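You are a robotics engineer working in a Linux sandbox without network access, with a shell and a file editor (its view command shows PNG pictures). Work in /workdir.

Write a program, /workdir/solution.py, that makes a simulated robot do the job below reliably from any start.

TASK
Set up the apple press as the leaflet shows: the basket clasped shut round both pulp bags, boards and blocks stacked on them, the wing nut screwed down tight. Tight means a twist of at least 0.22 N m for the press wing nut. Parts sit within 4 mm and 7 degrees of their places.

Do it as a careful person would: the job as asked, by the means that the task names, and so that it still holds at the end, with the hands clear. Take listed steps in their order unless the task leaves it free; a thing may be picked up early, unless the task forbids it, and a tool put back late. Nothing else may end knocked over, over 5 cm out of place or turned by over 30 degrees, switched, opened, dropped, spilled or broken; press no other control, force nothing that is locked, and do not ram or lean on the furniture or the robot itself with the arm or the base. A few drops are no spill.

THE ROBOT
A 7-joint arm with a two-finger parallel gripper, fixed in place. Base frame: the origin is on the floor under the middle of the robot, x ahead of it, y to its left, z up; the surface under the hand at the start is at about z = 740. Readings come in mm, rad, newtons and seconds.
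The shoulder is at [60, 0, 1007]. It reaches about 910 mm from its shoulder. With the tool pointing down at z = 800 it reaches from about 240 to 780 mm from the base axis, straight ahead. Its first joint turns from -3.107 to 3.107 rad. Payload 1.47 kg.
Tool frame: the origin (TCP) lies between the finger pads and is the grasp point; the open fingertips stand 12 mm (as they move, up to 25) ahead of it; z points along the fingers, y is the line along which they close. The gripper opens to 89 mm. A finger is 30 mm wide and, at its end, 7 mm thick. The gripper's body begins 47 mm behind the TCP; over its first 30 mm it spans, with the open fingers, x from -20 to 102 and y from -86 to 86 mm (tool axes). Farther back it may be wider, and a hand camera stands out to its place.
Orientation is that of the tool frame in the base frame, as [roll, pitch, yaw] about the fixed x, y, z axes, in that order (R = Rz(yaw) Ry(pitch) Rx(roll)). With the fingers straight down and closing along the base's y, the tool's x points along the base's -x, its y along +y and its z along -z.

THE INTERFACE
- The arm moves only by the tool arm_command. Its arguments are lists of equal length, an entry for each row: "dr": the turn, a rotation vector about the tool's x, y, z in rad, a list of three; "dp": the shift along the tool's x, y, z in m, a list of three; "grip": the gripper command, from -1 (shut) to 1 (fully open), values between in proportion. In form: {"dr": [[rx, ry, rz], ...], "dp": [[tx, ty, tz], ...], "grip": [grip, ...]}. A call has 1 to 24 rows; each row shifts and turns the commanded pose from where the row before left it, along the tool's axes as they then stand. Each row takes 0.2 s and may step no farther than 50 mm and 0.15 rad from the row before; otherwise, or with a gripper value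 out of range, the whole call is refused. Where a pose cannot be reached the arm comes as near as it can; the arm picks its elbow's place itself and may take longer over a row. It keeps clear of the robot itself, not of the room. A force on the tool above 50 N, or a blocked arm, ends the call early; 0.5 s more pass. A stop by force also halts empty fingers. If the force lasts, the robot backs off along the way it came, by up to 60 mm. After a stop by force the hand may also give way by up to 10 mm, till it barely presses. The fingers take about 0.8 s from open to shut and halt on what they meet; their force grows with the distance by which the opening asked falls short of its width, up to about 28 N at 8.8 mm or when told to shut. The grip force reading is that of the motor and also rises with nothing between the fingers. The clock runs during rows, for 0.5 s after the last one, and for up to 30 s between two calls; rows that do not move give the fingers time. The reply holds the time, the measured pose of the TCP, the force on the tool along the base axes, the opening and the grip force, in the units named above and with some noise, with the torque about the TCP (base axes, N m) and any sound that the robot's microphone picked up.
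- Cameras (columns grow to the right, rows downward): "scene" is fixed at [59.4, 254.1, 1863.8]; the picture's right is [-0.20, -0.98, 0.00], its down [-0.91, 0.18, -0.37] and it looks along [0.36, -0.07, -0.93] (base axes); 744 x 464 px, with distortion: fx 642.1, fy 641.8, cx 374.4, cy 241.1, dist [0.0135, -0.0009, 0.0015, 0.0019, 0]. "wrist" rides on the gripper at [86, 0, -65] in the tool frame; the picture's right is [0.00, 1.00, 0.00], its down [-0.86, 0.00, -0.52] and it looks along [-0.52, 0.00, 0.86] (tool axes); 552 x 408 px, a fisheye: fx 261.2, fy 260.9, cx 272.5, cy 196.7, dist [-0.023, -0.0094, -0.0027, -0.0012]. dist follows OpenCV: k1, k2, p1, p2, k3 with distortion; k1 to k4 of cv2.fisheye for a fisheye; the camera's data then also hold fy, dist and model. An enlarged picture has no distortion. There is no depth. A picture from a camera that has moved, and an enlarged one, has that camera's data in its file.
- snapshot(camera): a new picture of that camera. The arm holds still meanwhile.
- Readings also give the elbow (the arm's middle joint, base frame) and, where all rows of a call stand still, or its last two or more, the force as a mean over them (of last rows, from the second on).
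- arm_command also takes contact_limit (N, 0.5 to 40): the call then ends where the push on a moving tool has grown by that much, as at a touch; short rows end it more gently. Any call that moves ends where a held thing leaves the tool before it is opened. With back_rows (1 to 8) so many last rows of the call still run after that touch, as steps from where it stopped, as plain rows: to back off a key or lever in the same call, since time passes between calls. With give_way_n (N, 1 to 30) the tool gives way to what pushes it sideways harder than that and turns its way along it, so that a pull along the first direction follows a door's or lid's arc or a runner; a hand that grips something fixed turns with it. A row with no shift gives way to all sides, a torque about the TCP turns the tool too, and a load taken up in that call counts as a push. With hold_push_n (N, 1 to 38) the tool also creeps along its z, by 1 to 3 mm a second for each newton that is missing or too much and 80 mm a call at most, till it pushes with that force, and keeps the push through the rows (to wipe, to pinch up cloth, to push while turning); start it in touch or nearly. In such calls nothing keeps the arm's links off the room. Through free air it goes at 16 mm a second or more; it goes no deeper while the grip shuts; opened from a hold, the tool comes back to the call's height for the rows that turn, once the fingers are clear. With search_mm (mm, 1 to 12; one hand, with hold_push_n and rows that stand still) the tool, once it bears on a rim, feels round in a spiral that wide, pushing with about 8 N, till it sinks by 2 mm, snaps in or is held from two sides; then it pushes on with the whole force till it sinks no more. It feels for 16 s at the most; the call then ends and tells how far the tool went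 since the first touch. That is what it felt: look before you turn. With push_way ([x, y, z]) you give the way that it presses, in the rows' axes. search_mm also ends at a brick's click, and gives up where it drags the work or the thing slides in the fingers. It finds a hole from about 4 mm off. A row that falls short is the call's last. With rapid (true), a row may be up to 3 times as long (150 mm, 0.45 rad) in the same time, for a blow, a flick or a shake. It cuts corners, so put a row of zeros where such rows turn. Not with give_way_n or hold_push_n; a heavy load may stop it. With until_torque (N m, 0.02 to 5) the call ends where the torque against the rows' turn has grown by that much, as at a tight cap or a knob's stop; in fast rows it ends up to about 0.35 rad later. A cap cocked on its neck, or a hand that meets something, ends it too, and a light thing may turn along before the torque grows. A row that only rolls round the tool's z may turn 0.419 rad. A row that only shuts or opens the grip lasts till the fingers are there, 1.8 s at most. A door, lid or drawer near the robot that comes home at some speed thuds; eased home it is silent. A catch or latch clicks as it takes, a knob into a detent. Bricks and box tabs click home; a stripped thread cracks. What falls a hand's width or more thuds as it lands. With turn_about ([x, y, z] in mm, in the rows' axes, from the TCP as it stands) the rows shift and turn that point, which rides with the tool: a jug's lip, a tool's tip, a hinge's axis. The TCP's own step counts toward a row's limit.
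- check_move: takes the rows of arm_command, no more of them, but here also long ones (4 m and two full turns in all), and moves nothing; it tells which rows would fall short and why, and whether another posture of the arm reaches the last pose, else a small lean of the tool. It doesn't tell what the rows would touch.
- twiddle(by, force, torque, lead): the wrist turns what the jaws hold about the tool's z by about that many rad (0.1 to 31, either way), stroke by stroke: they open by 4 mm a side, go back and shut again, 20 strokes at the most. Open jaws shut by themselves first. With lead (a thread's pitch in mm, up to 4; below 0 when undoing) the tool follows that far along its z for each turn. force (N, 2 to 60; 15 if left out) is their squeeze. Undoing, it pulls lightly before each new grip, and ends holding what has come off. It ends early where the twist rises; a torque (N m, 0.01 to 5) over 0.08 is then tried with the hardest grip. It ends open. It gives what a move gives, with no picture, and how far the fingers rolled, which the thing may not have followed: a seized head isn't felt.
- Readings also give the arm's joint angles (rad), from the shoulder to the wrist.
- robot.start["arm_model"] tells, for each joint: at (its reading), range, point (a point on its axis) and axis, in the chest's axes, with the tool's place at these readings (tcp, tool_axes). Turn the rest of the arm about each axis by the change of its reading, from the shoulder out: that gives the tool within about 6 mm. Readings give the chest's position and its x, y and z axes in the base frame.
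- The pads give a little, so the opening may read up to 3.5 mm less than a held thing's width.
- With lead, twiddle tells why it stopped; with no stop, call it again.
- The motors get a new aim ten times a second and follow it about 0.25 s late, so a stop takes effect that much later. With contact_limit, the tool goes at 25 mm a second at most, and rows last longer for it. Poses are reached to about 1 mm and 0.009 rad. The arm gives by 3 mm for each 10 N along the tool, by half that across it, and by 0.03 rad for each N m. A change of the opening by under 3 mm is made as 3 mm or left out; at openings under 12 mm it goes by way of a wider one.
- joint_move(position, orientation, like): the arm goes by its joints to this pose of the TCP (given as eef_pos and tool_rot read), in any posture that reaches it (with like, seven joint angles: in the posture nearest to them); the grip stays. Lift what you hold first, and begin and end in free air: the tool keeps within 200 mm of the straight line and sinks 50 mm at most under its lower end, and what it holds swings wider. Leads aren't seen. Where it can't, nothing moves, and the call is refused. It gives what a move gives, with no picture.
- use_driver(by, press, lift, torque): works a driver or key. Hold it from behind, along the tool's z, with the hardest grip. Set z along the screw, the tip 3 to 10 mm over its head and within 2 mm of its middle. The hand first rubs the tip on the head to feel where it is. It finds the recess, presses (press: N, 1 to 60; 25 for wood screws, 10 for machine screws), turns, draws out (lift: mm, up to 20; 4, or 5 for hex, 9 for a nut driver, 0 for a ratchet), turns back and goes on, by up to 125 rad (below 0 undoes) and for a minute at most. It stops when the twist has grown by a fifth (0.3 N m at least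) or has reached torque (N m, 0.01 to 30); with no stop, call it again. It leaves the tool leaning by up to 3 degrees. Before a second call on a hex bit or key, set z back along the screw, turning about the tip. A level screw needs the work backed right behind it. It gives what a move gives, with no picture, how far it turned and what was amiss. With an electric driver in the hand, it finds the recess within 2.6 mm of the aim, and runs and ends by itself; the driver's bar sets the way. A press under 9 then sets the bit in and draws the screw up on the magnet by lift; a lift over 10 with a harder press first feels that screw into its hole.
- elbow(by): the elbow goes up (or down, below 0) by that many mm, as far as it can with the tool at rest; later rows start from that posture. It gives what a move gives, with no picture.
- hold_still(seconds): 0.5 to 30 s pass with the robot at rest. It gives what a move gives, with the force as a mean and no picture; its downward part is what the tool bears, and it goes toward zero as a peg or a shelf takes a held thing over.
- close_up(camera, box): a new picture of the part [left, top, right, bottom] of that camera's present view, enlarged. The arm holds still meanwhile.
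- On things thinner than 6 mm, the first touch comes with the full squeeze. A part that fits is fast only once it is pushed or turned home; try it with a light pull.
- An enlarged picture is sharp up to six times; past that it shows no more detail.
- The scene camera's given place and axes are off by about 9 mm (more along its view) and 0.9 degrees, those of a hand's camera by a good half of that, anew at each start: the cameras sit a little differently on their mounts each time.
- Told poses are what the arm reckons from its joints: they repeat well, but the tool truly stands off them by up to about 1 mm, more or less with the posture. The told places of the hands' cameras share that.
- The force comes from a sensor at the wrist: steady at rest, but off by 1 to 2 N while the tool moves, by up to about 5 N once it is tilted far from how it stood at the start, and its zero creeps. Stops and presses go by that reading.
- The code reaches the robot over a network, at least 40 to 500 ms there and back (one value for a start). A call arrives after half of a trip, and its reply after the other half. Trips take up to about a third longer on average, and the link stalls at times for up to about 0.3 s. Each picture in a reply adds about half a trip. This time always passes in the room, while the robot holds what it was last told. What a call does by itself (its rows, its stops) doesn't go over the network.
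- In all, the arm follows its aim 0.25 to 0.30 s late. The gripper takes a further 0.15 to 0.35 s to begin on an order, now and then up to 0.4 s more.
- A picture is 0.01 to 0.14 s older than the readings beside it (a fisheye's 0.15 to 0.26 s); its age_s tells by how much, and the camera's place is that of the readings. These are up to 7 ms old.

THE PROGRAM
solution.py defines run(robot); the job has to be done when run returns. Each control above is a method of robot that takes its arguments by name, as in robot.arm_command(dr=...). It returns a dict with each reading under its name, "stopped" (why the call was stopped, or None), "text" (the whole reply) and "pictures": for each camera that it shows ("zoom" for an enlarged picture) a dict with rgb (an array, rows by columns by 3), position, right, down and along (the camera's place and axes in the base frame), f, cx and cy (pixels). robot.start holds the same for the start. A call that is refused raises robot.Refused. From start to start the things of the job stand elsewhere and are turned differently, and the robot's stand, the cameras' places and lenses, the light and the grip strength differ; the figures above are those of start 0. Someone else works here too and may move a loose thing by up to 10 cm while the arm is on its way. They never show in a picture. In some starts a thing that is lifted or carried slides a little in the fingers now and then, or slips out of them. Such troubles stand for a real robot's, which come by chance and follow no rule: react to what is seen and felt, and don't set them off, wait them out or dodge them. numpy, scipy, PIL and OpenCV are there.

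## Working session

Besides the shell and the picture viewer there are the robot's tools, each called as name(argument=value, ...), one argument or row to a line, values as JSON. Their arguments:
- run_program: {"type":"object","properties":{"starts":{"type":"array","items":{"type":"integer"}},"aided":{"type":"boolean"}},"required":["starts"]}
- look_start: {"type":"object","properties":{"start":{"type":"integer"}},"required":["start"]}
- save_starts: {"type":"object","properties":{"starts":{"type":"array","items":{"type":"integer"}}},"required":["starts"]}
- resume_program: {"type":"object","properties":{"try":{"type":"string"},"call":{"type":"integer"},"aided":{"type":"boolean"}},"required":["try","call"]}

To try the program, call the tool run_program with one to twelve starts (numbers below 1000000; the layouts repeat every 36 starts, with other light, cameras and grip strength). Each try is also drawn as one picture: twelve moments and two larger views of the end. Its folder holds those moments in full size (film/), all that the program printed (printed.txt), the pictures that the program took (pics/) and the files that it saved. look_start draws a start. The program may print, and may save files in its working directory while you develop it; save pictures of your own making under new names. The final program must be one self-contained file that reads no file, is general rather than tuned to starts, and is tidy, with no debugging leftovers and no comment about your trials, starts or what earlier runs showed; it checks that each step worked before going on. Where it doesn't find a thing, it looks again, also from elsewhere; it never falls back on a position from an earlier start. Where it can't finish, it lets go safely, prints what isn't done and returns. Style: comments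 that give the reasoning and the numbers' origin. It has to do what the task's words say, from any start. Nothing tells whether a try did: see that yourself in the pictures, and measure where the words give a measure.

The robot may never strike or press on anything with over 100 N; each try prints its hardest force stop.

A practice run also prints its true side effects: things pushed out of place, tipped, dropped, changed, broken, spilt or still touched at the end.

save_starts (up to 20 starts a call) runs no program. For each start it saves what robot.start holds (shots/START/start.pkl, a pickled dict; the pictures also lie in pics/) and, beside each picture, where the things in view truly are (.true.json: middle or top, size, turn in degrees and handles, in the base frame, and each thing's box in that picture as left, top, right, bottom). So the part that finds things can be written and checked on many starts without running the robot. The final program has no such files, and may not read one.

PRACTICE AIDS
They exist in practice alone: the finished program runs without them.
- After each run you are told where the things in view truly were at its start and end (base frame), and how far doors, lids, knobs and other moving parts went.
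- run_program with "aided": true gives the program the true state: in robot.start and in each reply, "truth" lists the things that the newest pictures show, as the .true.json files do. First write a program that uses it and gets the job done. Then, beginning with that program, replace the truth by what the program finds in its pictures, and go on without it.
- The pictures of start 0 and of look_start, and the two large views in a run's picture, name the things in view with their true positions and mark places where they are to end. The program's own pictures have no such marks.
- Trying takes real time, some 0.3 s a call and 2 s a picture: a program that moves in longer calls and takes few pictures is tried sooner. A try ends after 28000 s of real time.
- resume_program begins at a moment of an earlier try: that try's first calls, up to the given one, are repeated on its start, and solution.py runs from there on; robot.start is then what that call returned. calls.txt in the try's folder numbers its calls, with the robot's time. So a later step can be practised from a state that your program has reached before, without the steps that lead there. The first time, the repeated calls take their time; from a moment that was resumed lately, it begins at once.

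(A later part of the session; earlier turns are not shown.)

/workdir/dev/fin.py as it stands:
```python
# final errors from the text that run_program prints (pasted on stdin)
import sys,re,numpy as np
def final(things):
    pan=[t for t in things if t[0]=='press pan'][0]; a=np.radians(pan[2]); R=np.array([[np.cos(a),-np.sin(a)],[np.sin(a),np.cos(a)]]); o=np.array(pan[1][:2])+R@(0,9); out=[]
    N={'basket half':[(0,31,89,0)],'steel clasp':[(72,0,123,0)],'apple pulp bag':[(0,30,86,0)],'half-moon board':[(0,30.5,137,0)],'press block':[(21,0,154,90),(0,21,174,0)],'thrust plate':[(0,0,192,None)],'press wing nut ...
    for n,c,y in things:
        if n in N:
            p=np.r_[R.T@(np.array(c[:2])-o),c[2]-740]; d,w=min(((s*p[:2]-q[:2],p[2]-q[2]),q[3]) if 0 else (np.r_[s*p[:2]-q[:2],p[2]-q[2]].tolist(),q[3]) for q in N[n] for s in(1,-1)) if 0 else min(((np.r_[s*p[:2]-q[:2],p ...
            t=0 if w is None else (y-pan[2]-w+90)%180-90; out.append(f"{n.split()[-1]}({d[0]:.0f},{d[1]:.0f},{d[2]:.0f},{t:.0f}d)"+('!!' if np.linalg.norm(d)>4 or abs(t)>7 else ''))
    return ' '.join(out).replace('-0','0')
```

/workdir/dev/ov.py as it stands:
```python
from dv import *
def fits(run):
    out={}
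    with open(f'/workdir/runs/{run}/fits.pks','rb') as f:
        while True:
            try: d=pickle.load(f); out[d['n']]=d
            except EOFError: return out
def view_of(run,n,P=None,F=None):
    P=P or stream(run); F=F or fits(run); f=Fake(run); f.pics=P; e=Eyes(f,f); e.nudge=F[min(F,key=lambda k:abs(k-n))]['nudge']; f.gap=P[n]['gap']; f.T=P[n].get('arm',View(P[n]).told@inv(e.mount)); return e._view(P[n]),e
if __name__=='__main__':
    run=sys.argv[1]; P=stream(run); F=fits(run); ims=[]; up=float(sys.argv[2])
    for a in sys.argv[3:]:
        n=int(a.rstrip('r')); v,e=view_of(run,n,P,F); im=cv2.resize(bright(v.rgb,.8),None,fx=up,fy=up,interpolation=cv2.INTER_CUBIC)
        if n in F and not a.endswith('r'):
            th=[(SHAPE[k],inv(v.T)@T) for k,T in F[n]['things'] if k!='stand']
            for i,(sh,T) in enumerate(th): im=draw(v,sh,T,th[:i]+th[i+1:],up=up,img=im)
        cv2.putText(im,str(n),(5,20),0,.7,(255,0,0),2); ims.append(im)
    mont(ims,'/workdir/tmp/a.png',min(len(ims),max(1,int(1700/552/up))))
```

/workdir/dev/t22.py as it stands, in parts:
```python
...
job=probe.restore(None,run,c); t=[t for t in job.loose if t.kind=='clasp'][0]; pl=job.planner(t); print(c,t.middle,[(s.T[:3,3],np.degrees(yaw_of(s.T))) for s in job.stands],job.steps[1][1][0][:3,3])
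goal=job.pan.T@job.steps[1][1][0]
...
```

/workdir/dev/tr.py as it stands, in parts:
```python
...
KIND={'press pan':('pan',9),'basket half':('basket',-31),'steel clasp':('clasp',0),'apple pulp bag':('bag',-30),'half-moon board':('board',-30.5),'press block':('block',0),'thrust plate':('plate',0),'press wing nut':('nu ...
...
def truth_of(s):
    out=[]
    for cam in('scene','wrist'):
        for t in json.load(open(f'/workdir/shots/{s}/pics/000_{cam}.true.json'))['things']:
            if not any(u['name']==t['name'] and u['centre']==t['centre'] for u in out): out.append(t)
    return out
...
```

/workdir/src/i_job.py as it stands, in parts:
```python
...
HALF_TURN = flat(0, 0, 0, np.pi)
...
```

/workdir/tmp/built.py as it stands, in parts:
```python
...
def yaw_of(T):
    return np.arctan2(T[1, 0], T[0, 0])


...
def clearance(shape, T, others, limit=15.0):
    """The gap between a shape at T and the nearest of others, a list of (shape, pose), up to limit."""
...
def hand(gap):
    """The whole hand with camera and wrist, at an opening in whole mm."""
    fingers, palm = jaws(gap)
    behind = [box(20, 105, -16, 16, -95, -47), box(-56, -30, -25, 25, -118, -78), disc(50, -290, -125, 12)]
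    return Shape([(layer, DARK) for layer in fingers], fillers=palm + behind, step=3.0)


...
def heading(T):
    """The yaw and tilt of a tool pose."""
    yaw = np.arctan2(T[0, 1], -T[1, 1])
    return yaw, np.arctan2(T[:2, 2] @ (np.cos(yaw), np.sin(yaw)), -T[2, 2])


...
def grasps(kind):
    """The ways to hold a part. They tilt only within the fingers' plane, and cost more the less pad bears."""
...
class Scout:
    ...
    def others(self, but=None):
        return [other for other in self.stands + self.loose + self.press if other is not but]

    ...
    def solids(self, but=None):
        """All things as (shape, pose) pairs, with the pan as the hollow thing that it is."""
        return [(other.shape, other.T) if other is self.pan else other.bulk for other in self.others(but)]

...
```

```bash
cd /workdir; cat src/c_vision.py src/f_find.py
```

```text
from a_geometry import *  # build: drop


# ---------------------------------------------------------------- pictures and model fitting

class View:
    """A picture of the hand camera with its lens and the camera pose that the robot told."""

    def __init__(self, picture):
        self.rgb = picture["rgb"]
        axes = np.array([picture["right"], picture["down"], picture["along"]]).T
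        self.told = pose(picture["position"], Rotation.from_matrix(axes).as_matrix())
        self.f, self.fy = picture["f"], picture.get("fy", picture["f"])
        self.centre = np.array([picture["cx"], picture["cy"]])
        self.fisheye = picture["dist"] if picture.get("model") == "fisheye" else None
        self.covered = np.zeros(self.rgb.shape[:2], np.uint8)
        # Logarithms make edges equally strong in light and shade; the offset tames grain in the dark.
        log = np.log(cv2.GaussianBlur(self.rgb.astype(np.float32), (0, 0), 0.8) + 12)
        self.tones = np.dstack([log.mean(2), 2 * (log[..., 0] - log[..., 1]), 2 * (log[..., 2] - log[..., 1])])
        self.grain = np.median(norm(self.tones[::4, 2:] - self.tones[::4, :-2], axis=2)) / 2

    def pixels(self, points):
        """Where points, given in the camera's frame, show in the picture."""
        if self.fisheye is None:
            scale = 1 / np.maximum(points[:, 2], 1e-3)
        else:
            r = np.maximum(np.hypot(points[:, 0], points[:, 1]), 1e-9)
            angle = np.arctan2(r, points[:, 2])
            bent = np.minimum(angle, 1.3) ** 2
            scale = angle * (1 + bent * np.polyval(self.fisheye[::-1], bent)) / r
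        return points[:, :2] * scale[:, None] * (self.f, self.fy) + self.centre

    def holds(self, pixels, margin=4):
        """Which pixels lie in the picture and are not covered by the hand."""
        height, width = self.rgb.shape[:2]
        inside = ((pixels > margin) & (pixels < np.array([width, height]) - 1 - margin)).all(1)
        if self.fisheye is not None:
            # The fisheye's image circle ends a little over 1 rad off its axis.
            inside &= norm(pixels - self.centre, axis=1) < self.f
        column, row = pixels[inside].astype(int).T
        inside[inside] = self.covered[row, column] == 0
        return inside

    def silhouette(self, solids, T):
        """A mask of convex solids, given by their corners, at T in the camera's frame."""
        mask = np.zeros(self.rgb.shape[:2], np.uint8)
        shares = np.linspace(0, 1, 12)[:, None, None, None]
        for corners in solids:
            if len(corners) <= 24:
                # Long edges bend in the fisheye or pass behind the camera, so points along them count too.
                corners = (shares * corners[:, None] + (1 - shares) * corners).reshape(-1, 3)
            points = apply(T, corners)
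            pixels = self.pixels(points[points[:, 2] > 2]).clip(-4000, 4000)
            if len(pixels):
                cv2.fillConvexPoly(mask, cv2.convexHull(np.round(pixels).astype(np.int32)), 1)
        return mask


class Edges:
    """A shape's visible edge points in one view, and the picture's edge strength across each of them.

    T is the shape's pose in the camera's frame; screens are (shape, pose) pairs that may hide it;
    reach is how far to each side of an edge the picture is read, in mm.
    """

    def __init__(self, view, shape, T, screens, reach):
        seen, outline = shape.visible(inv(T)[:3, 3])
        at = apply(T, shape.points[seen])
        self.view = view
        pixels = view.pixels(at)
        along = view.pixels(apply(T, shape.points[seen] + 0.1 * shape.along[seen])) - pixels
        scale = view.f / norm(at, axis=1)
        stretch = norm(along, axis=1) / (0.1 * scale)
        keep = view.holds(pixels) & (stretch > 0.2)
        for screen, U in screens:
            keep[keep] = ~screen.hides(inv(U)[:3, 3], apply(inv(U), at[keep]))
        seen, outline, self.pixels, self.scale = seen[keep], outline[keep], pixels[keep], scale[keep]
        self.seen = seen
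        # An edge counts by its length in the picture, and less still if it runs toward the camera.
        self.points, self.weight = shape.points[seen], shape.weight[seen] * self.scale * np.minimum(stretch[keep], 1) ** 2
        if not len(seen):
            return
        along = along[keep] / norm(along[keep], axis=1)[:, None]
        across = np.c_[-along[:, 1], along[:, 0]]
        outward = view.pixels(apply(T, self.points + 0.1 * (shape.side1 + shape.side2)[seen])) - self.pixels
        self.across = across * np.where((outward * across).sum(1) < 0, -1, 1)[:, None]
        self.span = int(np.ceil(max(3, reach * np.median(self.scale))))
        offsets = np.arange(-self.span - 2, self.span + 3)
        spots = self.pixels[:, None] + offsets[None, :, None] * self.across[:, None]
        left, middle, right = (cv2.remap(view.tones, (spots + aside * along[:, None]).astype(np.float32), None,
                                         cv2.INTER_LINEAR, borderMode=cv2.BORDER_REPLICATE) for aside in (-2, 0, 2))
        profile = (left + middle + right) / 3
        drop = (profile[:, :-2] - profile[:, 2:]) / 2
        size = norm(drop, axis=2) + 1e-6
        # An edge of the picture that crosses the line also changes along it; at 27 degrees it counts half.
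        askew = norm(left - right, axis=2)[:, 2:-2] / 4
        # An outline counts less where the step from the outside does not lead toward its material's colour.
        tone = shape.tone[seen, None]
        toward = (view.bare + tone - profile[:, 4:]) * (outline[:, None, None] & tone.any(2, keepdims=True))
        toward /= np.maximum(norm(toward, axis=2, keepdims=True), 0.35)
        agree = (drop[:, 1:-1] * toward).sum(2) / size[:, 1:-1]
        trust = np.clip(0.8 - 0.3 * norm(toward, axis=2) + agree, 0.1, 1)
        before, size, after = size[:, :-2], size[:, 1:-1], size[:, 2:]
        # Saturating at a few times the grain keeps one strong edge from outweighing many faint ones.
        self.strength = ((size >= before) & (size > after)) * trust * size ** 2 / (size ** 2 + (2 * askew) ** 2 + (2.5 * view.grain) ** 2)
        self.size = size
        self.offset = offsets[2:-2] + np.clip(0.5 * (before - after) / np.minimum(before - 2 * size + after, -1e-9), -0.5, 0.5)

    def shifts(self, T):
        """How many pixels outward each point lies with the shape at T instead."""
        return ((self.view.pixels(apply(T, self.points)) - self.pixels) * self.across).sum(1)

    def nearest(self, width):
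        """Offset in pixels and strength of the best edge within about width mm of each point."""
        width = np.maximum(width * self.scale, 1.0)[:, None]
        pull = self.strength * self.size ** 0.25 * np.exp(-0.5 * (self.offset / width) ** 2)
        best = np.arange(len(pull)), pull.argmax(1)
        return self.offset[best], self.strength[best]

    def support(self):
        """The weight of the points that lie on an edge of the picture, to half a millimetre or a pixel."""
        width = np.maximum(0.5 * self.scale, 1.0)[:, None]
        return self.weight @ (self.strength * np.exp(-0.5 * (self.offset / width) ** 2)).max(1)


def traced(view, shape, T, width):
    """A copy of a shape with the very edges that an enlarged picture shows within about width mm of it at T."""
    edges = Edges(view, shape, T, (), 3 * width)
    offset, strength = edges.nearest(width)
    at = apply(T, edges.points)
    at[:, :2] += edges.across * (offset * at[:, 2] / view.f)[:, None]
    outline = copy.copy(shape)
    outline.points, outline.faces, outline.owner = shape.points.copy(), [], np.full(len(shape.points), -1)
    outline.points[edges.seen] = apply(inv(T), at)
    outline.drawn = np.isin(np.arange(len(shape.points)), edges.seen[strength > 0.3])
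    return outline


class Fit:
    """Matches shapes to pictures by moving some parameters x, which are expected near 0.

    Each term is (view, shape, place, screens): place(x) is the shape's pose in that camera's frame.
    spread tells how far each parameter may be off; reach how far that may move an edge, in mm.
    A random search over the edge strengths picks the right edges, then least squares settles on them.
    """

    def __init__(self, terms, spread, reach, start=0.0):
        self.terms, self.spread = terms, np.asarray(spread, float)
        self.x = np.zeros(len(spread)) + start
        self.support, self.count = 0.0, 0.0
        self.error = self.spread.copy()
        for share in (1.0, 0.4) if reach > 3 else (1.0,):
            self._search(reach * share, share)
        for width in (0.9, 0.6, 0.5):
            self._settle(width)
        found = [edges for edges, _ in self._read(1.5)]
        if found:
            self.count = sum(edges.weight.sum() for edges in found)
            self.support = sum(edges.support() for edges in found) / self.count

    def _read(self, reach):
        """Each term's edges and how they move, in pixels per spread of each parameter."""
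        read = []
        for view, shape, place, screens in self.terms:
            edges = Edges(view, shape, place(self.x), screens, reach)
            if len(edges.points):
                slopes = [edges.shifts(place(self.x + 0.01 * step)) * 100 for step in np.diag(self.spread)]
                read.append((edges, np.array(slopes).T))
        return read

    def _search(self, reach, share):
        read = self._read(reach)
        if not read:
            return
        total = sum(edges.weight.sum() for edges, _ in read)
        chance = np.random.default_rng(0)
        size = len(self.x)
        best = np.zeros((1, size))
        for narrowing in (1, 0.6, 0.35, 0.2, 0.1):
            tries = np.r_[best, best[chance.integers(len(best), size=700)]
                          + share * narrowing * chance.normal(size=(700, size))]
            score = -0.004 * ((tries + self.x / self.spread) ** 2).sum(1)
            for edges, slopes in read:
                blur = max(0.8, 0.2 * reach * narrowing * np.median(edges.scale))
                steps = np.arange(-edges.span, edges.span + 1)
                bell = np.exp(-0.5 * ((steps[:, None] - steps) / blur) ** 2).astype(np.float32)
                gain = np.pad(np.minimum(edges.strength.astype(np.float32) @ bell, 1), ((0, 0), (1, 1)))
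                column = np.clip(np.rint(tries @ slopes.T).astype(int) + edges.span + 1, 0, 2 * edges.span + 2)
                score += gain[np.arange(len(gain)), column] @ edges.weight / total
            best = tries[np.argsort(-score)[:20]]
        self.x = self.x + best[0] * self.spread

    def _settle(self, width):
        slopes, misses, weights, widths = [], [], [], []
        for edges, slope in self._read(3 * width):
            offset, strength = edges.nearest(width)
            slopes.append(slope / edges.scale[:, None])
            misses.append(offset / edges.scale)
            weights.append(edges.weight * strength)
            widths.append(np.maximum(width, 1 / edges.scale))
        if not slopes:
            return
        slopes, misses, weights, widths = map(np.concatenate, (slopes, misses, weights, widths))
        step = np.zeros(len(self.x))
        for _ in range(5):
            # Neighbouring points err alike, so each counts as a measurement good to only 0.7 mm.
            weight = weights / (1 + ((misses - slopes @ step) / widths) ** 2) ** 2 / 0.7 ** 2
            normal = slopes.T @ (slopes * weight[:, None]) + np.eye(len(step))
            step = np.linalg.solve(normal, slopes.T @ (weight * misses) - self.x / self.spread)
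        self.x = self.x + step * self.spread
        self.error = np.sqrt(np.diag(inv(normal))) * self.spread


def fit_widely(terms, spread, reach, wider):
    """A Fit, or one with the spread wider by these factors where that matches clearly better."""
    near, far = Fit(terms, spread, reach), Fit(terms, np.multiply(spread, wider), 2.5 * reach)
    return far if far.support > near.support + 0.04 else near
from e_eyes import *  # build: drop


# ---------------------------------------------------------------- finding things

MATERIAL = dict(pan=IRON, basket=WOOD, bag=WOOD, holder=WOOD, board=WOOD, nut=IRON, plate=BLACK, block=WOOD, clasp=STEEL)
CELL = 2.5


class Thing:
    """Something on the table; a clasp also knows the holder that it stands in."""

    def __init__(self, kind, T, holder=None):
        self.kind, self.shape, self.T, self.holder = kind, SHAPE[kind], T, holder

    @property
    def middle(self):
        return apply(self.T, self.shape.middle)

    @property
    def bulk(self):
        return BULK[self.kind], self.T

    def hides(self, eye, other):
        """The share of another thing that lies behind this one, seen from eye."""
        back = inv(self.T)
        return BULK[self.kind].hides(apply(back, eye), apply(back @ other.T, other.shape.probes[::5])).mean()


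def slices(shape, rest):
    """(height, mask) for cuts through a resting shape, near its top and foot if it is tall, round its middle."""
    corners, middle = apply(rest, shape.corners), apply(rest, shape.middle)
    half = int(norm((corners - middle)[:, :2], axis=1).max() / CELL) + 5
    grid = np.mgrid[-half:half + 1, -half:half + 1].reshape(2, -1).T * CELL + middle[:2]
    heights = np.arange(corners[:, 2].min() + 1, corners[:, 2].max(), 2.0)
    masks = np.zeros((len(heights), len(grid)), np.float32)
    for mask, height in zip(masks, heights):
        points = apply(inv(rest), level(grid, height))
        for faces in shape.faces:
            mask[(points @ faces[:, :3].T + faces[:, 3]).max(1) < 0] = 1
    broad = np.flatnonzero(masks.sum(1) > 0.6 * masks.sum(1).max())
    ends = (broad[0], broad[-1]) if broad[-1] - broad[0] > 12 else (broad[-1],)
    return [(heights[k], masks[k].reshape(2 * half + 1, -1)) for k in ends]


class Chart:
    """What several views agree to lie over each cell of a patch of the table, at any height."""

    def __init__(self, views, table, low, high):
        self.views, self.table, self.low, self.high = views, table, np.array(low, float), high
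        self.size = tuple(((np.array(high) - low) / CELL).astype(int))
        self.grid = np.indices(self.size).reshape(2, -1).T * CELL + self.low
        self.layers, self.region = {}, np.ones(self.size, bool)

    def table_top(self):
        """The cells of the largest bare area, with the gaps that things on it leave filled in."""
        bare = cv2.morphologyEx((self.layer(0)[..., BARE] > 0.6).astype(np.uint8), cv2.MORPH_OPEN, np.ones((7, 7)))
        _, labels, stats, _ = cv2.connectedComponentsWithStats(bare)
        top = np.pad(labels == 1 + stats[1:, cv2.CC_STAT_AREA].argmax(), 50)
        # A closing by 110 mm spans the pan.
        grown = cv2.distanceTransform((~top).astype(np.uint8), cv2.DIST_L2, 5) < 110 / CELL
        return (cv2.distanceTransform(grown.astype(np.uint8), cv2.DIST_L2, 5) > 105 / CELL)[50:-50, 50:-50]

    def leave_out(self, pan, stands):
        """Leaves out the pan, and what lies under or behind the stands, where print and shadows mimic parts."""
        self.region &= (norm(self.grid - pan.T[:2, 3], axis=1) > 92).reshape(self.size)
        for stand in stands:
            local = apply(inv(stand.T), level(self.grid, self.table))[:, :2]
            behind = local[:, 1] > 0 if inv(stand.T)[1, 3] < 0 else local[:, 1] < 194
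            self.region &= ~(behind & (np.abs(local[:, 0]) < 230)).reshape(self.size)

    def layer(self, height):
        """The materials at that height over the table; steep, near views count most, since they see tops."""
        height = 5 * round(height / 5)
        if height not in self.layers:
            total, weights = 0, 1e-3
            for view in self.views:
                points = level(self.grid, self.table + height)
                pixels = view.pixels(apply(inv(view.T), points))
                steep = (view.T[2, 3] - points[:, 2]) / norm(points - view.T[:3, 3], axis=1)
                weight = (view.holds(pixels) * steep ** 6).reshape(*self.size, 1).astype(np.float32)
                column, row = np.rint(pixels).astype(int).clip(0, np.array(view.rgb.shape[1::-1]) - 1).T
                total = total + weight * view.materials[row, column].reshape(*self.size, -1)
                weights = weights + weight
            self.layers[height] = total / weights
        return self.layers[height]

    def candidates(self, kind, rest, count):
        """The best poses for a kind of thing: its material inside its outline, and not round it."""
        shape = BULK[kind]
        cuts, yaws = slices(shape, rest), range(0, 360, 8)
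        scores = np.zeros((len(yaws), *self.size), np.float32)
        for height, inside in cuts:
            ring = cv2.dilate(inside, cv2.getStructuringElement(cv2.MORPH_ELLIPSE, (7, 7))) - inside
            pattern = (inside / inside.sum() - 0.8 * ring / ring.sum()) / len(cuts)
            layer = self.layer(height)[..., MATERIAL[kind]].copy()
            for score, yaw in zip(scores, yaws):
                turned = cv2.warpAffine(pattern, cv2.getRotationMatrix2D((len(pattern) // 2,) * 2, yaw, 1), pattern.shape)
                score += cv2.filter2D(layer, -1, turned, borderType=cv2.BORDER_CONSTANT)
        best, found = scores.max(0), []
        peaks = np.argwhere((best == cv2.dilate(best, np.ones((9, 9)))) & (best > 0.25) & self.region)
        for i, j in sorted(peaks.tolist(), key=lambda peak: -best[peak[0], peak[1]])[:count]:
            turned = flat(0, 0, self.table, rad(yaws[scores[:, i, j].argmax()])) @ rest
            place = self.low + CELL * np.array([i, j]) - apply(turned, shape.middle)[:2]
            found.append(shifted(turned, (*place, 0)))
        return found


def contrast(thing, views, known):
    """The share of a thing's silhouette that shows its material, less the share of a rim round it."""
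    sums = np.zeros((2, 2))
    for view in views:
        inside = view.silhouette(thing.bulk[0].solids, inv(view.T) @ thing.T)
        width = 2 * int(np.ceil(6 * view.f / norm(thing.middle - view.T[:3, 3]))) + 1
        rim = cv2.dilate(inside, np.ones((width, width))) - cv2.dilate(inside, np.ones((3, 3)))
        for other in known:
            if norm(other.middle - thing.middle) < 180 + other.shape.radius:
                covered = view.silhouette(other.bulk[0].solids, inv(view.T) @ other.T) > 0
                rim[covered] = 0
                if other.kind == "stand" and other.hides(view.T[:3, 3], thing):
                    inside[covered] = 0
        for total, mask in zip(sums, (inside, rim)):
            values = view.materials[mask > view.covered, MATERIAL[thing.kind]]
            total += values.sum(), len(values)
    return (sums[:, 0] / (sums[:, 1] + 1)) @ (1, -1)


def rate(thing, views, known, **play):
    """Settles a thing on the edges in the views and tells how well it matches: over 1 if true, under 0.8 if not."""
    thing.T, fit = settle(views, thing.shape, thing.T, [other.bulk for other in known], **play)
    thing.why = contrast(thing, views, known), fit.support  # build: drop
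    return contrast(thing, views, known) + 0.7 * fit.support


def steepest(views, place, count):
    """The views that show a place most nearly from above."""
    showing = [view for view in views if view.holds(view.pixels(apply(inv(view.T), [place])))[0]]
    return sorted(showing, key=lambda view: norm(view.T[:2, 3] - place[:2]))[:count]


def crowded(thing, others, depth):
    """Whether a thing would lie that deep in one of the others."""
    return (any(norm(thing.middle - other.middle) < 15 for other in others)
            or clearance(thing.shape, thing.T, [other.bulk for other in others]) < -depth)


def pick_out(chart, wanted, known):
    """Things whose colour and edges both match and that lie clear of the known ones and of each other.

    wanted holds (kind, how many, the poses in which it may rest) triples.
    """
    rated = []
    for kind, count, rests in wanted:
        for T in [T for rest in rests for T in chart.candidates(kind, rest, 20)]:
            thing = Thing(kind, T)
            views = steepest(chart.views, thing.middle, 3)
            if views and not crowded(thing, known, 8) and contrast(thing, views, known) > 0.25:
                rated.append((rate(thing, views, known), thing))
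    found, left = [], {kind: count for kind, count, _ in wanted}
    for rating, thing in sorted(rated, key=lambda entry: -entry[0]):
        if not crowded(thing, known + found, 3):
            LOG("  found" if left[thing.kind] and rating > 0.8 else "  passed", thing.kind, thing.middle, f"{np.degrees(yaw_of(thing.T)):.0f} lean {np.degrees(lean_of(thing.T)):.0f}", np.array(thing.why) * 100, round(rating, 2)) if rating > 0.65 else 0  # build: drop
            if left[thing.kind] and rating > 0.8:
                left[thing.kind] -= 1
                found.append(thing)
    return found


def line_maps(view, blur):
    """For eight directions, how much more the edges near each pixel run that way than any other."""
    dx, dy = (cv2.Sobel(view.tones, cv2.CV_32F, *order) / 8 for order in ((1, 0), (0, 1)))
    doubled = cv2.GaussianBlur(np.dstack([(dx * dx - dy * dy).sum(2), 2 * (dx * dy).sum(2)]), (0, 0), 1.5)
    size = norm(doubled, axis=2)
    # Saturating low lets the faint rim of a foot plate count as much as print.
    strength = size / (size + 0.01 ** 2) * view.holds(np.indices(size.shape)[::-1].reshape(2, -1).T, 8).reshape(size.shape)
    angle = np.arctan2(doubled[..., 1], doubled[..., 0])
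    maps = np.array([strength * np.maximum(0, -np.cos(angle - k * np.pi / 4)) ** 4 for k in range(8)], np.float32)
    return np.array([cv2.GaussianBlur(one, (0, 0), blur) for one in maps - maps.mean(0)])


def line_scores(views, maps, places, table):
    """For each (x, y, yaw) of a stand, how well the rims of its board and foot run along edges of the pictures."""
    rims = np.array([[(-210, 0, 2), (-210, 150, 264), (210, 150, 264), (210, 0, 2), (-210, 0, 2)],
                     [(-210, 0, 2), (-210, 194, 2), (210, 194, 2), (210, 0, 2), (-210, 0, 2)]], float)
    runs = np.diff(rims, axis=1).reshape(-1, 3)
    points = np.concatenate([rims[:, :-1].reshape(-1, 3) + share * runs for share in np.arange(0.1, 1, 0.16)])
    along = np.tile(runs / 200, (6, 1))
    cos, sin = np.cos(places[:, 2:]), np.sin(places[:, 2:])
    ends = [np.dstack([p[:, 0] * cos - p[:, 1] * sin + places[:, :1], p[:, 0] * sin + p[:, 1] * cos + places[:, 1:2],
                       p[:, 2] + table + 0 * cos]).reshape(-1, 3) for p in (points, points + along)]
    total = 0
    for view, lines in zip(views, maps):
        first, second = (view.pixels(apply(inv(view.T), end)) for end in ends)
        direction = np.rint(np.arctan2(*(second - first).T[::-1]) * 8 / np.pi).astype(int) % 8
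        column, row = first.astype(int).clip(0, np.array(lines.shape[:0:-1]) - 1).T
        total = total + lines[direction, row, column] * view.holds(first)
    return total.reshape(len(places), -1).mean(1)


def find_stands(chart, views):
    """The two leaflet stands, which have the table's colour and so are found by their long edges alone."""
    shape, chance, found = SHAPE["stand"], np.random.default_rng(0), []
    spots = chart.grid.reshape(*chart.size, 2)[::10, ::10][chart.region[::10, ::10]]
    spots = spots[norm(spots, axis=1) > 600]
    maps = {blur: [line_maps(view, blur) for view in views] for blur in (6, 4, 2.5, 1.5)}
    for _ in range(2):
        places = np.array([(*spot - apply(flat(0, 0, 0, yaw), shape.middle)[:2], yaw)
                           for spot in spots for yaw in rad(np.arange(0, 360, 6))])
        for blur, spread, keep in ((6, 0, 600), (4, 12, 300), (2.5, 6, 100), (1.5, 3, 16)):
            if spread:
                places = np.repeat(places, 20, axis=0)
                places += chance.normal(size=places.shape) * spread * np.array([1, 1, 0.005])
            scores = np.concatenate([line_scores(views, maps[blur], batch, chart.table)
                                     for batch in np.array_split(places, len(places) // 2000 + 1)])
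            places = places[np.argsort(-scores)]
            # One survivor per neighbourhood keeps the candidates diverse.
            places = places[np.sort(np.unique(np.round(places / (50, 50, 0.25)), axis=0, return_index=True)[1])[:keep]]
        T, fit = max((settle(views, shape, flat(x, y, chart.table, yaw), slide=4, twist=1.5) for x, y, yaw in places),
                     key=lambda entry: entry[1].support * np.sqrt(entry[1].count))
        LOG("  stand", T[:3, 3], f"{np.degrees(yaw_of(T)):.0f} {fit.support:.2f} {fit.count:.0f}")  # build: drop
        found.append(Thing("stand", T))
        # Two stands cannot overlap, and searching beside the first keeps it from crowding out the second.
        spots = spots[norm(spots - found[0].middle[:2], axis=1) > 380]
    return found


def turn_of_keys(views, T):
    """The pan's pose turned so that its keys lie where the views show least of the red floor."""
    keys = level(np.c_[np.r_[-72:-51:3, 54:73:3], np.zeros(14)], FLOOR)

    def redness(U):
        pixels = [view.pixels(apply(inv(view.T) @ U, keys)) for view in views]
        return np.mean([view.tones[row, column, :2].sum() for view, some in zip(views, pixels)
                        for column, row in some[view.holds(some)].astype(int)])

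    return min((T @ flat(0, 0, 0, yaw) for yaw in rad(np.arange(-90, 90, 0.5))), key=redness)
```

```bash
cd /workdir; cat dev/t22.py; cat dev/wrapper.py; cat dev/probe.py; ls runs | tail -12; cat dev/tr.py | head -60
```

```text
from dv import *
import i_job,probe,ov,glob,re
from i_job import *
run='031_start5'; c=max(int(re.findall(r'ck(\d+)',f)[0]) for f in glob.glob(f'/workdir/runs/{run}/ck*.pkl'))
job=probe.restore(None,run,c); t=[t for t in job.loose if t.kind=='clasp'][0]; pl=job.planner(t); print(c,t.middle,[(s.T[:3,3],np.degrees(yaw_of(s.T))) for s in job.stands],job.steps[1][1][0][:3,3])
goal=job.pan.T@job.steps[1][1][0]
for g in grasps('clasp'):
    T=t.T@g.T; cl={}
    for o in job.others(t): 
        c=min(clearance(hand(34),shifted(T,u*UP),[o.bulk],9) for u in (0,20,45))
        if c<9: cl[o.kind]=round(float(c))
    s=pl._strain(T,20,30*UP)
    if s is not None: print(np.degrees(heading(T)).round(),cl,round(s,1),[(pl._strain(G@g.T,20,35*UP) is not None,drop_for(g,G,job.solids(t),0)) for G in (goal,goal@HALF_TURN)])
import sys,traceback,os; sys.path[:0]=['/workdir/src','/workdir/dev']
import i_job, probe
def run(robot):
    try:
        r=open('/workdir/dev/resume.txt').read().split()
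        if r:
            job=probe.restore(probe.Spy(robot),r[0],int(r[1])); i_job.Job.survey=lambda s:None; i_job.Job.__init__=lambda s,robot:s.__dict__.update(job.__dict__)
        i_job.run(probe.Spy(robot))
    except Exception as e: i_job.LOG(traceback.format_exc()); print('FAILED',repr(e))
"""practice-only logging against the truth"""
from tr import *
import pickle
NAME={v[0]:k for k,v in KIND.items()}; NAME['holder']='clasp holder'
class Spy:
    def __init__(s,robot): s.r=robot; s.start=robot.start; s.Refused=robot.Refused; STATE['truth']=robot.start.get('truth')
    def __getattr__(s,name):
        def call(**k):
            STATE['calls']=STATE.get('calls',0)+(name!='check_move'); r=getattr(s.r,name)(**k)
            if r.get('truth'): STATE['truth']=r['truth']
            return r
        return call
def compare(job,thing,view):
    pickle.dump(dict(n=view.number,nudge=job.eyes.nudge,things=[(t.kind,t.T) for t in job.others(thing)+[thing]],press=len(job.press)),open('fits.pks','ab'))
    tr=STATE['truth'] or []; out=[]
    for t in (thing,job.pan):
        c=[u for u in tr if u['name']==NAME[t.kind]]
        if not c or t.kind=='pan' and norm(thing.middle[:2]-t.middle[:2])>130: continue
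        off=dict(pan=(0,0,107),basket=(0,31,47),bag=(0,30,44),board=(0,30.5,7)).get(t.kind,t.shape.middle); m=apply(t.T,off)
        ce=lambda u:np.array(u['centre'])+(apply(flat(0,0,0,rad(u['yaw'])),(0,9,0)) if t.kind=='pan' else 0)
        u=min(c,key=lambda u:norm(ce(u)-m)); out.append(f"{t.kind} {m-ce(u)} y{np.degrees(wrap(2*(yaw_of(t.T)-rad(u['yaw']))))/2:.1f} lean {np.degrees(lean_of(t.T)):.1f}/{u['tilt']}")
    LOG('    #%d err'%view.number,*out)

def on_step(job):
    e=job.eyes; r=job.arm.robot; job.arm.robot=e.robot=None; keep=e.fingers,e.first.tones,e.first.materials; e.fingers=[]; e.first.tones=e.first.materials=None
    sh=[(t,t.shape) for t in job.others()]
    for t,_ in sh: t.shape=None
    pickle.dump(job,open(f"ck{STATE['calls']}.pkl",'wb')); job.arm.robot=e.robot=r; e.fingers,e.first.tones,e.first.materials=keep; LOG('checkpoint',STATE['calls'])
    for t,x in sh: t.shape=x
def restore(robot,run,call):
    job=pickle.load(open(f'/workdir/runs/{run}/ck{call}.pkl','rb')); job.arm.robot=job.eyes.robot=robot; STATE['calls']=call
    for t in job.others(): t.shape=SHAPE[t.kind]
    return job
def on_end(job):
    from fin import final
    tr=STATE['truth']
    if tr and any(t['name']=='press pan' for t in tr): print('FINAL',final([(t['name'],t['centre'],t['yaw']) for t in tr]))
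027_start23
028_start23
029_start1
029_start18
029_start23
029_start8
030_start18
030_start8
031_start1
031_start3
031_start4
031_start5
import sys; sys.path[:0]=['/workdir/src','/workdir/dev','/workdir']
from g_plan import *
import json,pickle
KIND={'press pan':('pan',9),'basket half':('basket',-31),'steel clasp':('clasp',0),'apple pulp bag':('bag',-30),'half-moon board':('board',-30.5),'press block':('block',0),'thrust plate':('plate',0),'press wing nut':('nut',0)}
def parts_of(truth):
    out=[]
    for t in truth:
        if t['name'] in KIND:
            k,dy=KIND[t['name']]; out.append((k,flat(*t['centre'][:2],t['foot_top_z'][0],rad(t['yaw']))@flat(0,dy,0)))
    return out
def truth_of(s):
    out=[]
    for cam in('scene','wrist'):
        for t in json.load(open(f'/workdir/shots/{s}/pics/000_{cam}.true.json'))['things']:
            if not any(u['name']==t['name'] and u['centre']==t['centre'] for u in out): out.append(t)
    return out
def holder_of(parts):
    c=[T for k,T in parts if k=='clasp']
    if len(c)<2: return []
    m=(c[0][:3,3]+c[1][:3,3])/2; return [(SHAPE['holder'],flat(m[0],m[1],740,yaw_of(c[0])))]
def slots(kind):
    pi=np.pi
    return dict(basket=[[flat(0,0,42,a)] for a in(0,pi)],bag=[[flat(0,0,42,a)] for a in(0,pi)],board=[[flat(0,0,130,a)] for a in(0,pi)],
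      clasp=[[flat(x,0,99,a) for a in(0,pi)] for x in(72,-72)],
      block=[[flat(x,0,144,a) for a in(pi/2,-pi/2)] for x in(21,-21)],block2=[[flat(0,y,164,a) for a in(0,pi)] for y in(21,-21)],
      plate=[[flat(0,0,184,rad(a)) for a in range(0,360,45)]],nut=[[flat(0,0,215,rad(a)) for a in range(0,360,45)]])[kind]
```

```bash
cd /workdir/dev; export OMP_NUM_THREADS=1; python t22.py; python - <<'E'
from tr import *
for s in range(24):
    t=truth_of(s); p=[u for u in t if u['name']=='press pan']
    c=[u for u in t if u['name']=='steel clasp']
    if not p: print(s,'no pan'); continue
    p=p[0]; x,y=p['centre'][:2]; b=np.degrees(np.arctan2(y,x-60))
    print(s, 'pan r %.0f bearing %.0f  yaw-bearing %.0f'%(np.hypot(x-60,y),b,(p['yaw']-b+90)%180-90), [('r%.0f d%.0f'%(np.hypot(u['centre'][0]-60,u['centre'][1]),(u['yaw']-np.degrees(np.arctan2(u['centre'][1],u['centre'][0]-60))+90)%180-90)) for u in c])
E
```

```text
117 [705.6 212.1 768.6] [(array([802.4, 504.6, 740. ]), np.float64(135.0787328730105)), (array([320.2, 738.9, 740. ]), np.float64(-46.10195879365636))] [72.  0. 98.]
[-62.  -0.] {} 0.0 [(True, None), (False, None)]
[-62.   8.] {} 0.0 [(True, None), (False, 0.0)]
[-62.  -8.] {} 0.3 [(True, None), (False, None)]
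[-62.  15.] {} 0.1 [(True, None), (False, 0.0)]
[-62. -15.] {} 1.0 [(False, None), (False, None)]
[-62.  22.] {} 0.1 [(True, None), (False, None)]
[-62. -22.] {} 1.8 [(False, None), (False, None)]
[-62.  30.] {'holder': 3} 0.3 [(True, None), (False, None)]
[-62.  38.] {'stand': 1, 'holder': 1} 0.4 [(True, None), (False, None)]
[-62.  45.] {'stand': -6, 'holder': -1} 0.6 [(True, None), (False, None)]
[-62.  52.] {'stand': -9, 'holder': -3} 0.8 [(True, None), (False, None)]
[-62.  60.] {'stand': -3, 'holder': -4} 1.5 [(True, None), (False, None)]
[118.  -0.] {} 0.0 [(False, None), (True, None)]
[118.   8.] {} 0.3 [(False, 0.0), (True, None)]
[118.  -8.] {} 0.1 [(False, None), (True, None)]
[118.  15.] {} 0.8 [(False, 0.0), (True, None)]
[118. -15.] {} 0.2 [(False, None), (False, None)]
[118.  22.] {} 1.5 [(False, None), (True, None)]
[118. -22.] {} 0.4 [(False, None), (False, None)]
[118. -30.] {'holder': 3} 0.8 [(False, None), (False, None)]
[118. -38.] {'stand': 1, 'holder': 1} 1.3 [(True, None), (False, None)]
[118. -45.] {'stand': -6, 'holder': -1} 1.9 [(False, None), (False, None)]
0 pan r 468 bearing 20  yaw-bearing 70 ['r518 d-79', 'r530 d-74']
1 pan r 625 bearing 58  yaw-bearing 77 ['r622 d-54', 'r653 d-50']
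2 pan r 491 bearing 0  yaw-bearing -90 ['r644 d-76', 'r658 d-71']
3 pan r 485 bearing 7  yaw-bearing 82 ['r597 d-57', 'r625 d-53']
4 pan r 477 bearing 1  yaw-bearing 85 ['r569 d-52', 'r601 d-48']
5 pan r 553 bearing 51  yaw-bearing -6 ['r672 d-84', 'r680 d-80']
6 pan r 605 bearing 46  yaw-bearing 87 ['r638 d-23', 'r685 d-22']
7 pan r 494 bearing -6  yaw-bearing -84 ['r673 d-12', 'r722 d-11']
8 pan r 501 bearing 12  yaw-bearing 78 ['r598 d-52', 'r630 d-48']
9 pan r 506 bearing 15  yaw-bearing 76 ['r504 d-80', 'r516 d-74']
10 pan r 487 bearing 9  yaw-bearing 81 ['r588 d82', 'r584 d87']
11 pan r 564 bearing 56  yaw-bearing 78 ['r602 d-58', 'r629 d-54']
12 pan r 494 bearing 6  yaw-bearing 84 ['r613 d-61', 'r638 d-57']
13 pan r 477 bearing 6  yaw-bearing 87 ['r653 d-67', 'r674 d-64']
14 pan r 485 bearing 0  yaw-bearing -89 ['r582 d-53', 'r613 d-49']
15 pan r 555 bearing 55  yaw-bearing 77 ['r645 d-82', 'r654 d-77']
16 pan r 490 bearing 4  yaw-bearing 87 ['r601 d-50', 'r635 d-47']
17 pan r 485 bearing -2  yaw-bearing -90 ['r626 d-53', 'r657 d-50']
18 pan r 493 bearing 16  yaw-bearing -29 ['r581 d84', 'r578 d89']
19 pan r 485 bearing 12  yaw-bearing 73 ['r607 d-81', 'r617 d-77']
20 pan r 555 bearing 53  yaw-bearing 82 ['r661 d-44', 'r698 d-41']
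21 pan r 559 bearing 44  yaw-bearing -89 ['r727 d-64', 'r751 d-60']
22 pan r 560 bearing 49  yaw-bearing 86 ['r673 d-25', 'r719 d-23']
23 pan r 480 bearing -2  yaw-bearing 88 ['r626 d-68', 'r647 d-64']
```

```bash
cd /workdir/dev; export OMP_NUM_THREADS=1; cat >> t22.py <<'E'
print('pan',job.pan.T[:3,3],np.degrees(yaw_of(job.pan.T)))
for g in grasps('clasp')[:7]:
    for G in (goal,goal@HALF_TURN):
        T=G@g.T
        print(np.degrees(heading(T)).round(),T[:3,3],[(o.kind,round(float(clearance(hand(20),T,[s],9)),1)) for o,s in zip(job.others(t),job.solids(t)) if clearance(hand(20),T,[s],9)<9])
print([(p.kind,(inv(job.pan.T)@p.T)[:3,3]) for p in job.press])
E
python t22.py | tail -16
```

```text
pan [417.8 422.7 740.7] 45.32332539280163
[45.  0.] [468.4 473.9 903.8] [('stand', -6.9), ('basket', 1.6), ('basket', 1.8)]
[-135.   -0.] [468.4 473.9 903.8] [('pan', -4.9), ('basket', 1.6), ('basket', 1.8)]
[45.  8.] [465.9 471.4 903.5] [('stand', 2.5), ('basket', 0.1), ('basket', 0.4)]
[-135.    8.] [470.8 476.3 903.5] [('pan', 5.3), ('basket', 3.1), ('basket', 3.4)]
[45. -8.] [470.8 476.3 903.5] [('stand', -11.9), ('basket', 3.1), ('basket', 3.4)]
[-135.   -8.] [465.9 471.4 903.5] [('pan', -14.8), ('basket', 0.1), ('basket', 0.4)]
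[45. 15.] [463.8 469.2 902.9] [('pan', 8.1), ('basket', -0.8), ('basket', -0.9)]
[-135.   15.] [473.  478.5 902.9] [('stand', 2.9), ('basket', 4.4), ('basket', 4.6)]
[ 45. -15.] [473.  478.5 902.9] [('stand', -11.3), ('basket', 4.4), ('basket', 4.6)]
[-135.  -15.] [463.8 469.2 902.9] [('pan', -16.0), ('basket', -0.8), ('basket', -0.9)]
[45. 22.] [461.8 467.2 902. ] [('pan', 3.1), ('basket', -1.4), ('basket', -1.3)]
[-135.   22.] [475.  480.5 902. ] [('stand', -6.1), ('basket', 5.0), ('basket', 5.3)]
[ 45. -22.] [475.  480.5 902. ] [('stand', -11.0), ('basket', 5.0), ('basket', 5.3)]
[-135.  -22.] [461.8 467.2 902. ] [('pan', -16.0), ('basket', -1.4), ('basket', -1.3)]
[('pan', array([ 0., -0.,  0.])), ('basket', array([ 0.3,  0.8, 41.8])), ('basket', array([ 0.2, -0.8, 41.5])), ('clasp', array([-73. ,  -0.7,  98.2]))]
```

```bash
cd /workdir; cat dev/hist.py; python dev/hist.py 031_start3 half,clasp,bag 1 2>&1 | sed -n 1,60p; grep -n "nudge\|== \|seated\|lowered" runs/031_start3/log.txt | sed -n 1,40p | cut -c1-150
```

```text
from dv import *
import ov,re
from fin import final
run=sys.argv[1]; P=stream(run); last=None; keys=sys.argv[2].split(',')
tag={}; cur=''
for l in open(f'/workdir/runs/{run}/log.txt'):
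    if l.startswith('=='): cur=l.split()[1]
    if 'nudge' in l: cur+='+n'
    for n in re.findall(r'#(\d+) err',l): tag[int(n)]=cur
for n,p in enumerate(P):
    tr=p['truth']
    if n in tag and tr and any(t['name']=='press pan' for t in tr):
        s=[w for w in final([(t['name'],t['centre'],t['yaw']) for t in tr]).split() if w.split('(')[0] in keys and max(abs(int(x)) for x in re.findall(r'-?\d+',w)[:3])<8]
        if s!=last and len(s)>=int(sys.argv[3]): print(n,tag[n],*s); last=s
24 basket half(1,1,0,0d)
34 basket half(0,2,0,0d) half(1,1,0,0d)
41 clasp half(0,1,0,-1d) clasp(-1,-2,0,0d) half(1,1,0,-1d)
48 clasp half(0,1,0,0d) clasp(0,-2,0,0d) half(1,2,0,0d) clasp(-1,0,0,-1d)
56 bag half(1,1,0,0d) clasp(1,-1,0,-5d) bag(3,-2,0,2d) half(1,2,0,0d) clasp(-1,0,0,-7d)
58 bag+n half(1,1,0,0d) clasp(1,-1,0,-5d) bag(0,-1,0,2d) half(1,2,0,0d) clasp(-1,0,0,-7d)
66 bag half(1,1,0,0d) clasp(0,-1,0,-5d) bag(0,-1,0,2d) half(1,2,0,0d) clasp(-1,0,0,-7d) bag(4,1,0,-3d)
68 bag+n half(1,1,0,0d) clasp(0,-1,0,-5d) bag(0,-1,0,2d) half(1,2,0,0d) clasp(-1,0,0,-7d) bag(0,1,0,-3d)
76 board half(1,1,0,0d) clasp(0,-1,0,-5d) bag(0,-1,0,2d) half(1,2,0,0d) clasp(-1,0,0,-8d)!! bag(0,1,0,-3d)
135 nut half(1,0,0,0d) clasp(0,-2,0,-5d) bag(0,-2,0,2d) half(1,2,0,0d) clasp(-1,0,0,-8d)!! bag(0,1,0,-3d)
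47:== basket cost 0.1 drop 0 [-70.3  15. ] [88.9 15. ] [-6.5 58.  98.1]
74:  lowered [ 0.6 -0.5  0.5] drop 0.0 True
79:  seated [ 1.3 -0.  -0.6  0.3  0.4  0. ] 0.62 n995
82:== basket cost 0.1 drop 0 [84.6 15. ] [88.8 15. ] [ 6.5 58.  98.1]
113:  lowered [-0.3  0.1  5.3] drop 0.0 True
120:  lowered [-0.1 -0.4 -0.8] drop 0.0 True
125:  seated [ 0.6 -0.1 -0.9  0.3  0.  -0.2] 0.56 n1097
128:== clasp cost 0.0 drop 0 [-95.6   0. ] [-91.1   0. ] [ 0.   0.  65.1]
155:  lowered [-0.4  1.1  0.2] drop 0.0 True
160:  seated [-0.9  1.  -0.4 -0.1  0.5  0.2] 0.52 n823
163:== clasp cost 0.0 drop 0 [84.6 -0. ] [88.8  0. ] [-0.  -0.  65.1]
191:  lowered [-0.1 -0.2  2.3] drop 0.0 True
196:  seated [ 0.1 -0.6 -0.9 -0.4  0.1 -0.7] 0.51 n656
199:== bag cost 2.5 drop 23 [48.2  8. ] [88.8  8. ] [28.3 29.4 97.4]
229:  lowered [-0.4  0.5  0.7] drop 22.7 False
235:  seated [-2.1 -3.   0.3  0.3 -0.8  1.8] 0.53 n465
237:  nudge 3.0 [90.7 32.3]
245:  seated [-0.8 -0.5  0.8  0.4 -2.1  1.8] 0.55 n395
248:== bag cost 2.5 drop 23 [84.2  8. ] [-91.2   8. ] [28.3 29.4 97.4]
278:  lowered [-1.  -0.1 -1.4] drop 23.2 False
284:  seated [-0.6  3.7 -0.3  0.1  1.2 -2.8] 0.58 n476
286:  nudge 3.7 [-63.9  31.3]
294:  seated [ 0.2  0.8  0.8 -0.4  1.5 -2.6] 0.57 n422
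297:== board cost 0.8 drop 2 [-78.2   8. ] [-91.3   8. ] [-28.3  30.   29.3]
325:  lowered [ 0.3 -1.3  0.8] drop 2.5 True
332:  lowered [0.2 0.4 1.2] drop 2.5 True
339:  lowered [ 0.1 -0.2  0.3] drop 2.5 False
344:  seated [-1.6  0.5 -0.   0.5 -0.2  0.1] 0.73 n696
347:== board cost 0.9 drop 3 [54.3  8. ] [89.  8.] [-28.3  30.   29.3]
375:  lowered [ 0.9 -0.6  3. ] drop 3.1 True
382:  lowered [ 0.7 -0.1 -0.1] drop 3.1 False
387:  seated [-0.2 -0.8  0.3 -0.   0.8 -0.4] 0.76 n707
390:== block cost 1.1 drop 0 [94.5  0. ] [-1.2 -0. ] [-26.   0.  33.]
417:  lowered [ 0.3 -0.2 -1.3] drop 0.0 True
422:  seated [ 0.  -0.2 -0.8  0.  -0.4  0.4] 0.78 n667
425:== block cost 1.2 drop 2 [113.3   0. ] [-1.1  0. ] [-26.   0.  33.]
452:  lowered [-0.6  0.6 -0.3] drop 1.5 False
457:  seated [-1.2  0.7 -0.1  0.1 -0.5 -0.1] 0.77 n628
460:== block cost 1.1 drop 0 [113.1   0. ] [89.  0.] [26.  0. 33.]
487:  lowered [-0.5  0.1 -1. ] drop 0.0 True
```

```bash
cd /workdir/dev; export OMP_NUM_THREADS=1; ls; python - <<'E'
from tr import *
for s in (0,5):
    for t in truth_of(s):
        if t['name'] not in KIND: print(s,t)
E
grep -l "stand" *.py | head -20; grep -h "  stand" ../runs/03[01]*/log.txt
```

```text
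__pycache__
bags.py
build.py
dv.py
ev.py
fin.py
fj.py
geo.py
hist.py
job0.py
lg.sh
lib0.py
m1.py
m10.py
m11.py
m12.py
m13.py
m14.py
m15.py
m16.py
m17.py
m18.py
m19.py
m2.py
m20.py
m21.py
m22.py
m23.py
m24.py
m25.py
m26.py
m27.py
m3.py
m4.py
m5.py
m6.py
m7.py
m8.py
m9.py
meas.py
ov.py
ov2.py
probe.py
q1.py
resume.txt
s.sh
sm.py
sm.sh
t1.py
t10.py
t11.py
t12.py
t13.py
t14.py
t15.py
t16.py
t17.py
t18.py
t19.py
t2.py
t20.py
t21.py
t22.py
t3.py
t4.py
t5.py
t6.py
t7.py
t8.py
t9.py
tr.py
wrapper.py
fj.py
m13.py
ov.py
sm.py
t16.py
t17.py
t21.py
t22.py
t4.py
t5.py
  stand [ 872.6 -110.6  739.6] 90 0.33 684
  stand [688.3 375.9 739.6] -93 0.27 527
  stand [ 873.1 -161.   740.4] 90 0.36 605
  stand [705.8 366.3 740.4] -89 0.33 557
  stand [799.8 575.4 739.4] 135 0.44 670
  stand [260.  861.  739.4] -48 0.42 275
  stand [ 869.8 -209.8  738.5] 90 0.39 578
  stand [696.1 309.5 738.5] -93 0.34 587
  stand [685.4 317.6 739.7] -89 0.50 618
  stand [ 872.6 -261.3  739.7] 90 0.45 550
  stand [802.4 504.6 740. ] 135 0.38 700
  stand [320.2 738.9 740. ] -46 0.35 409
```

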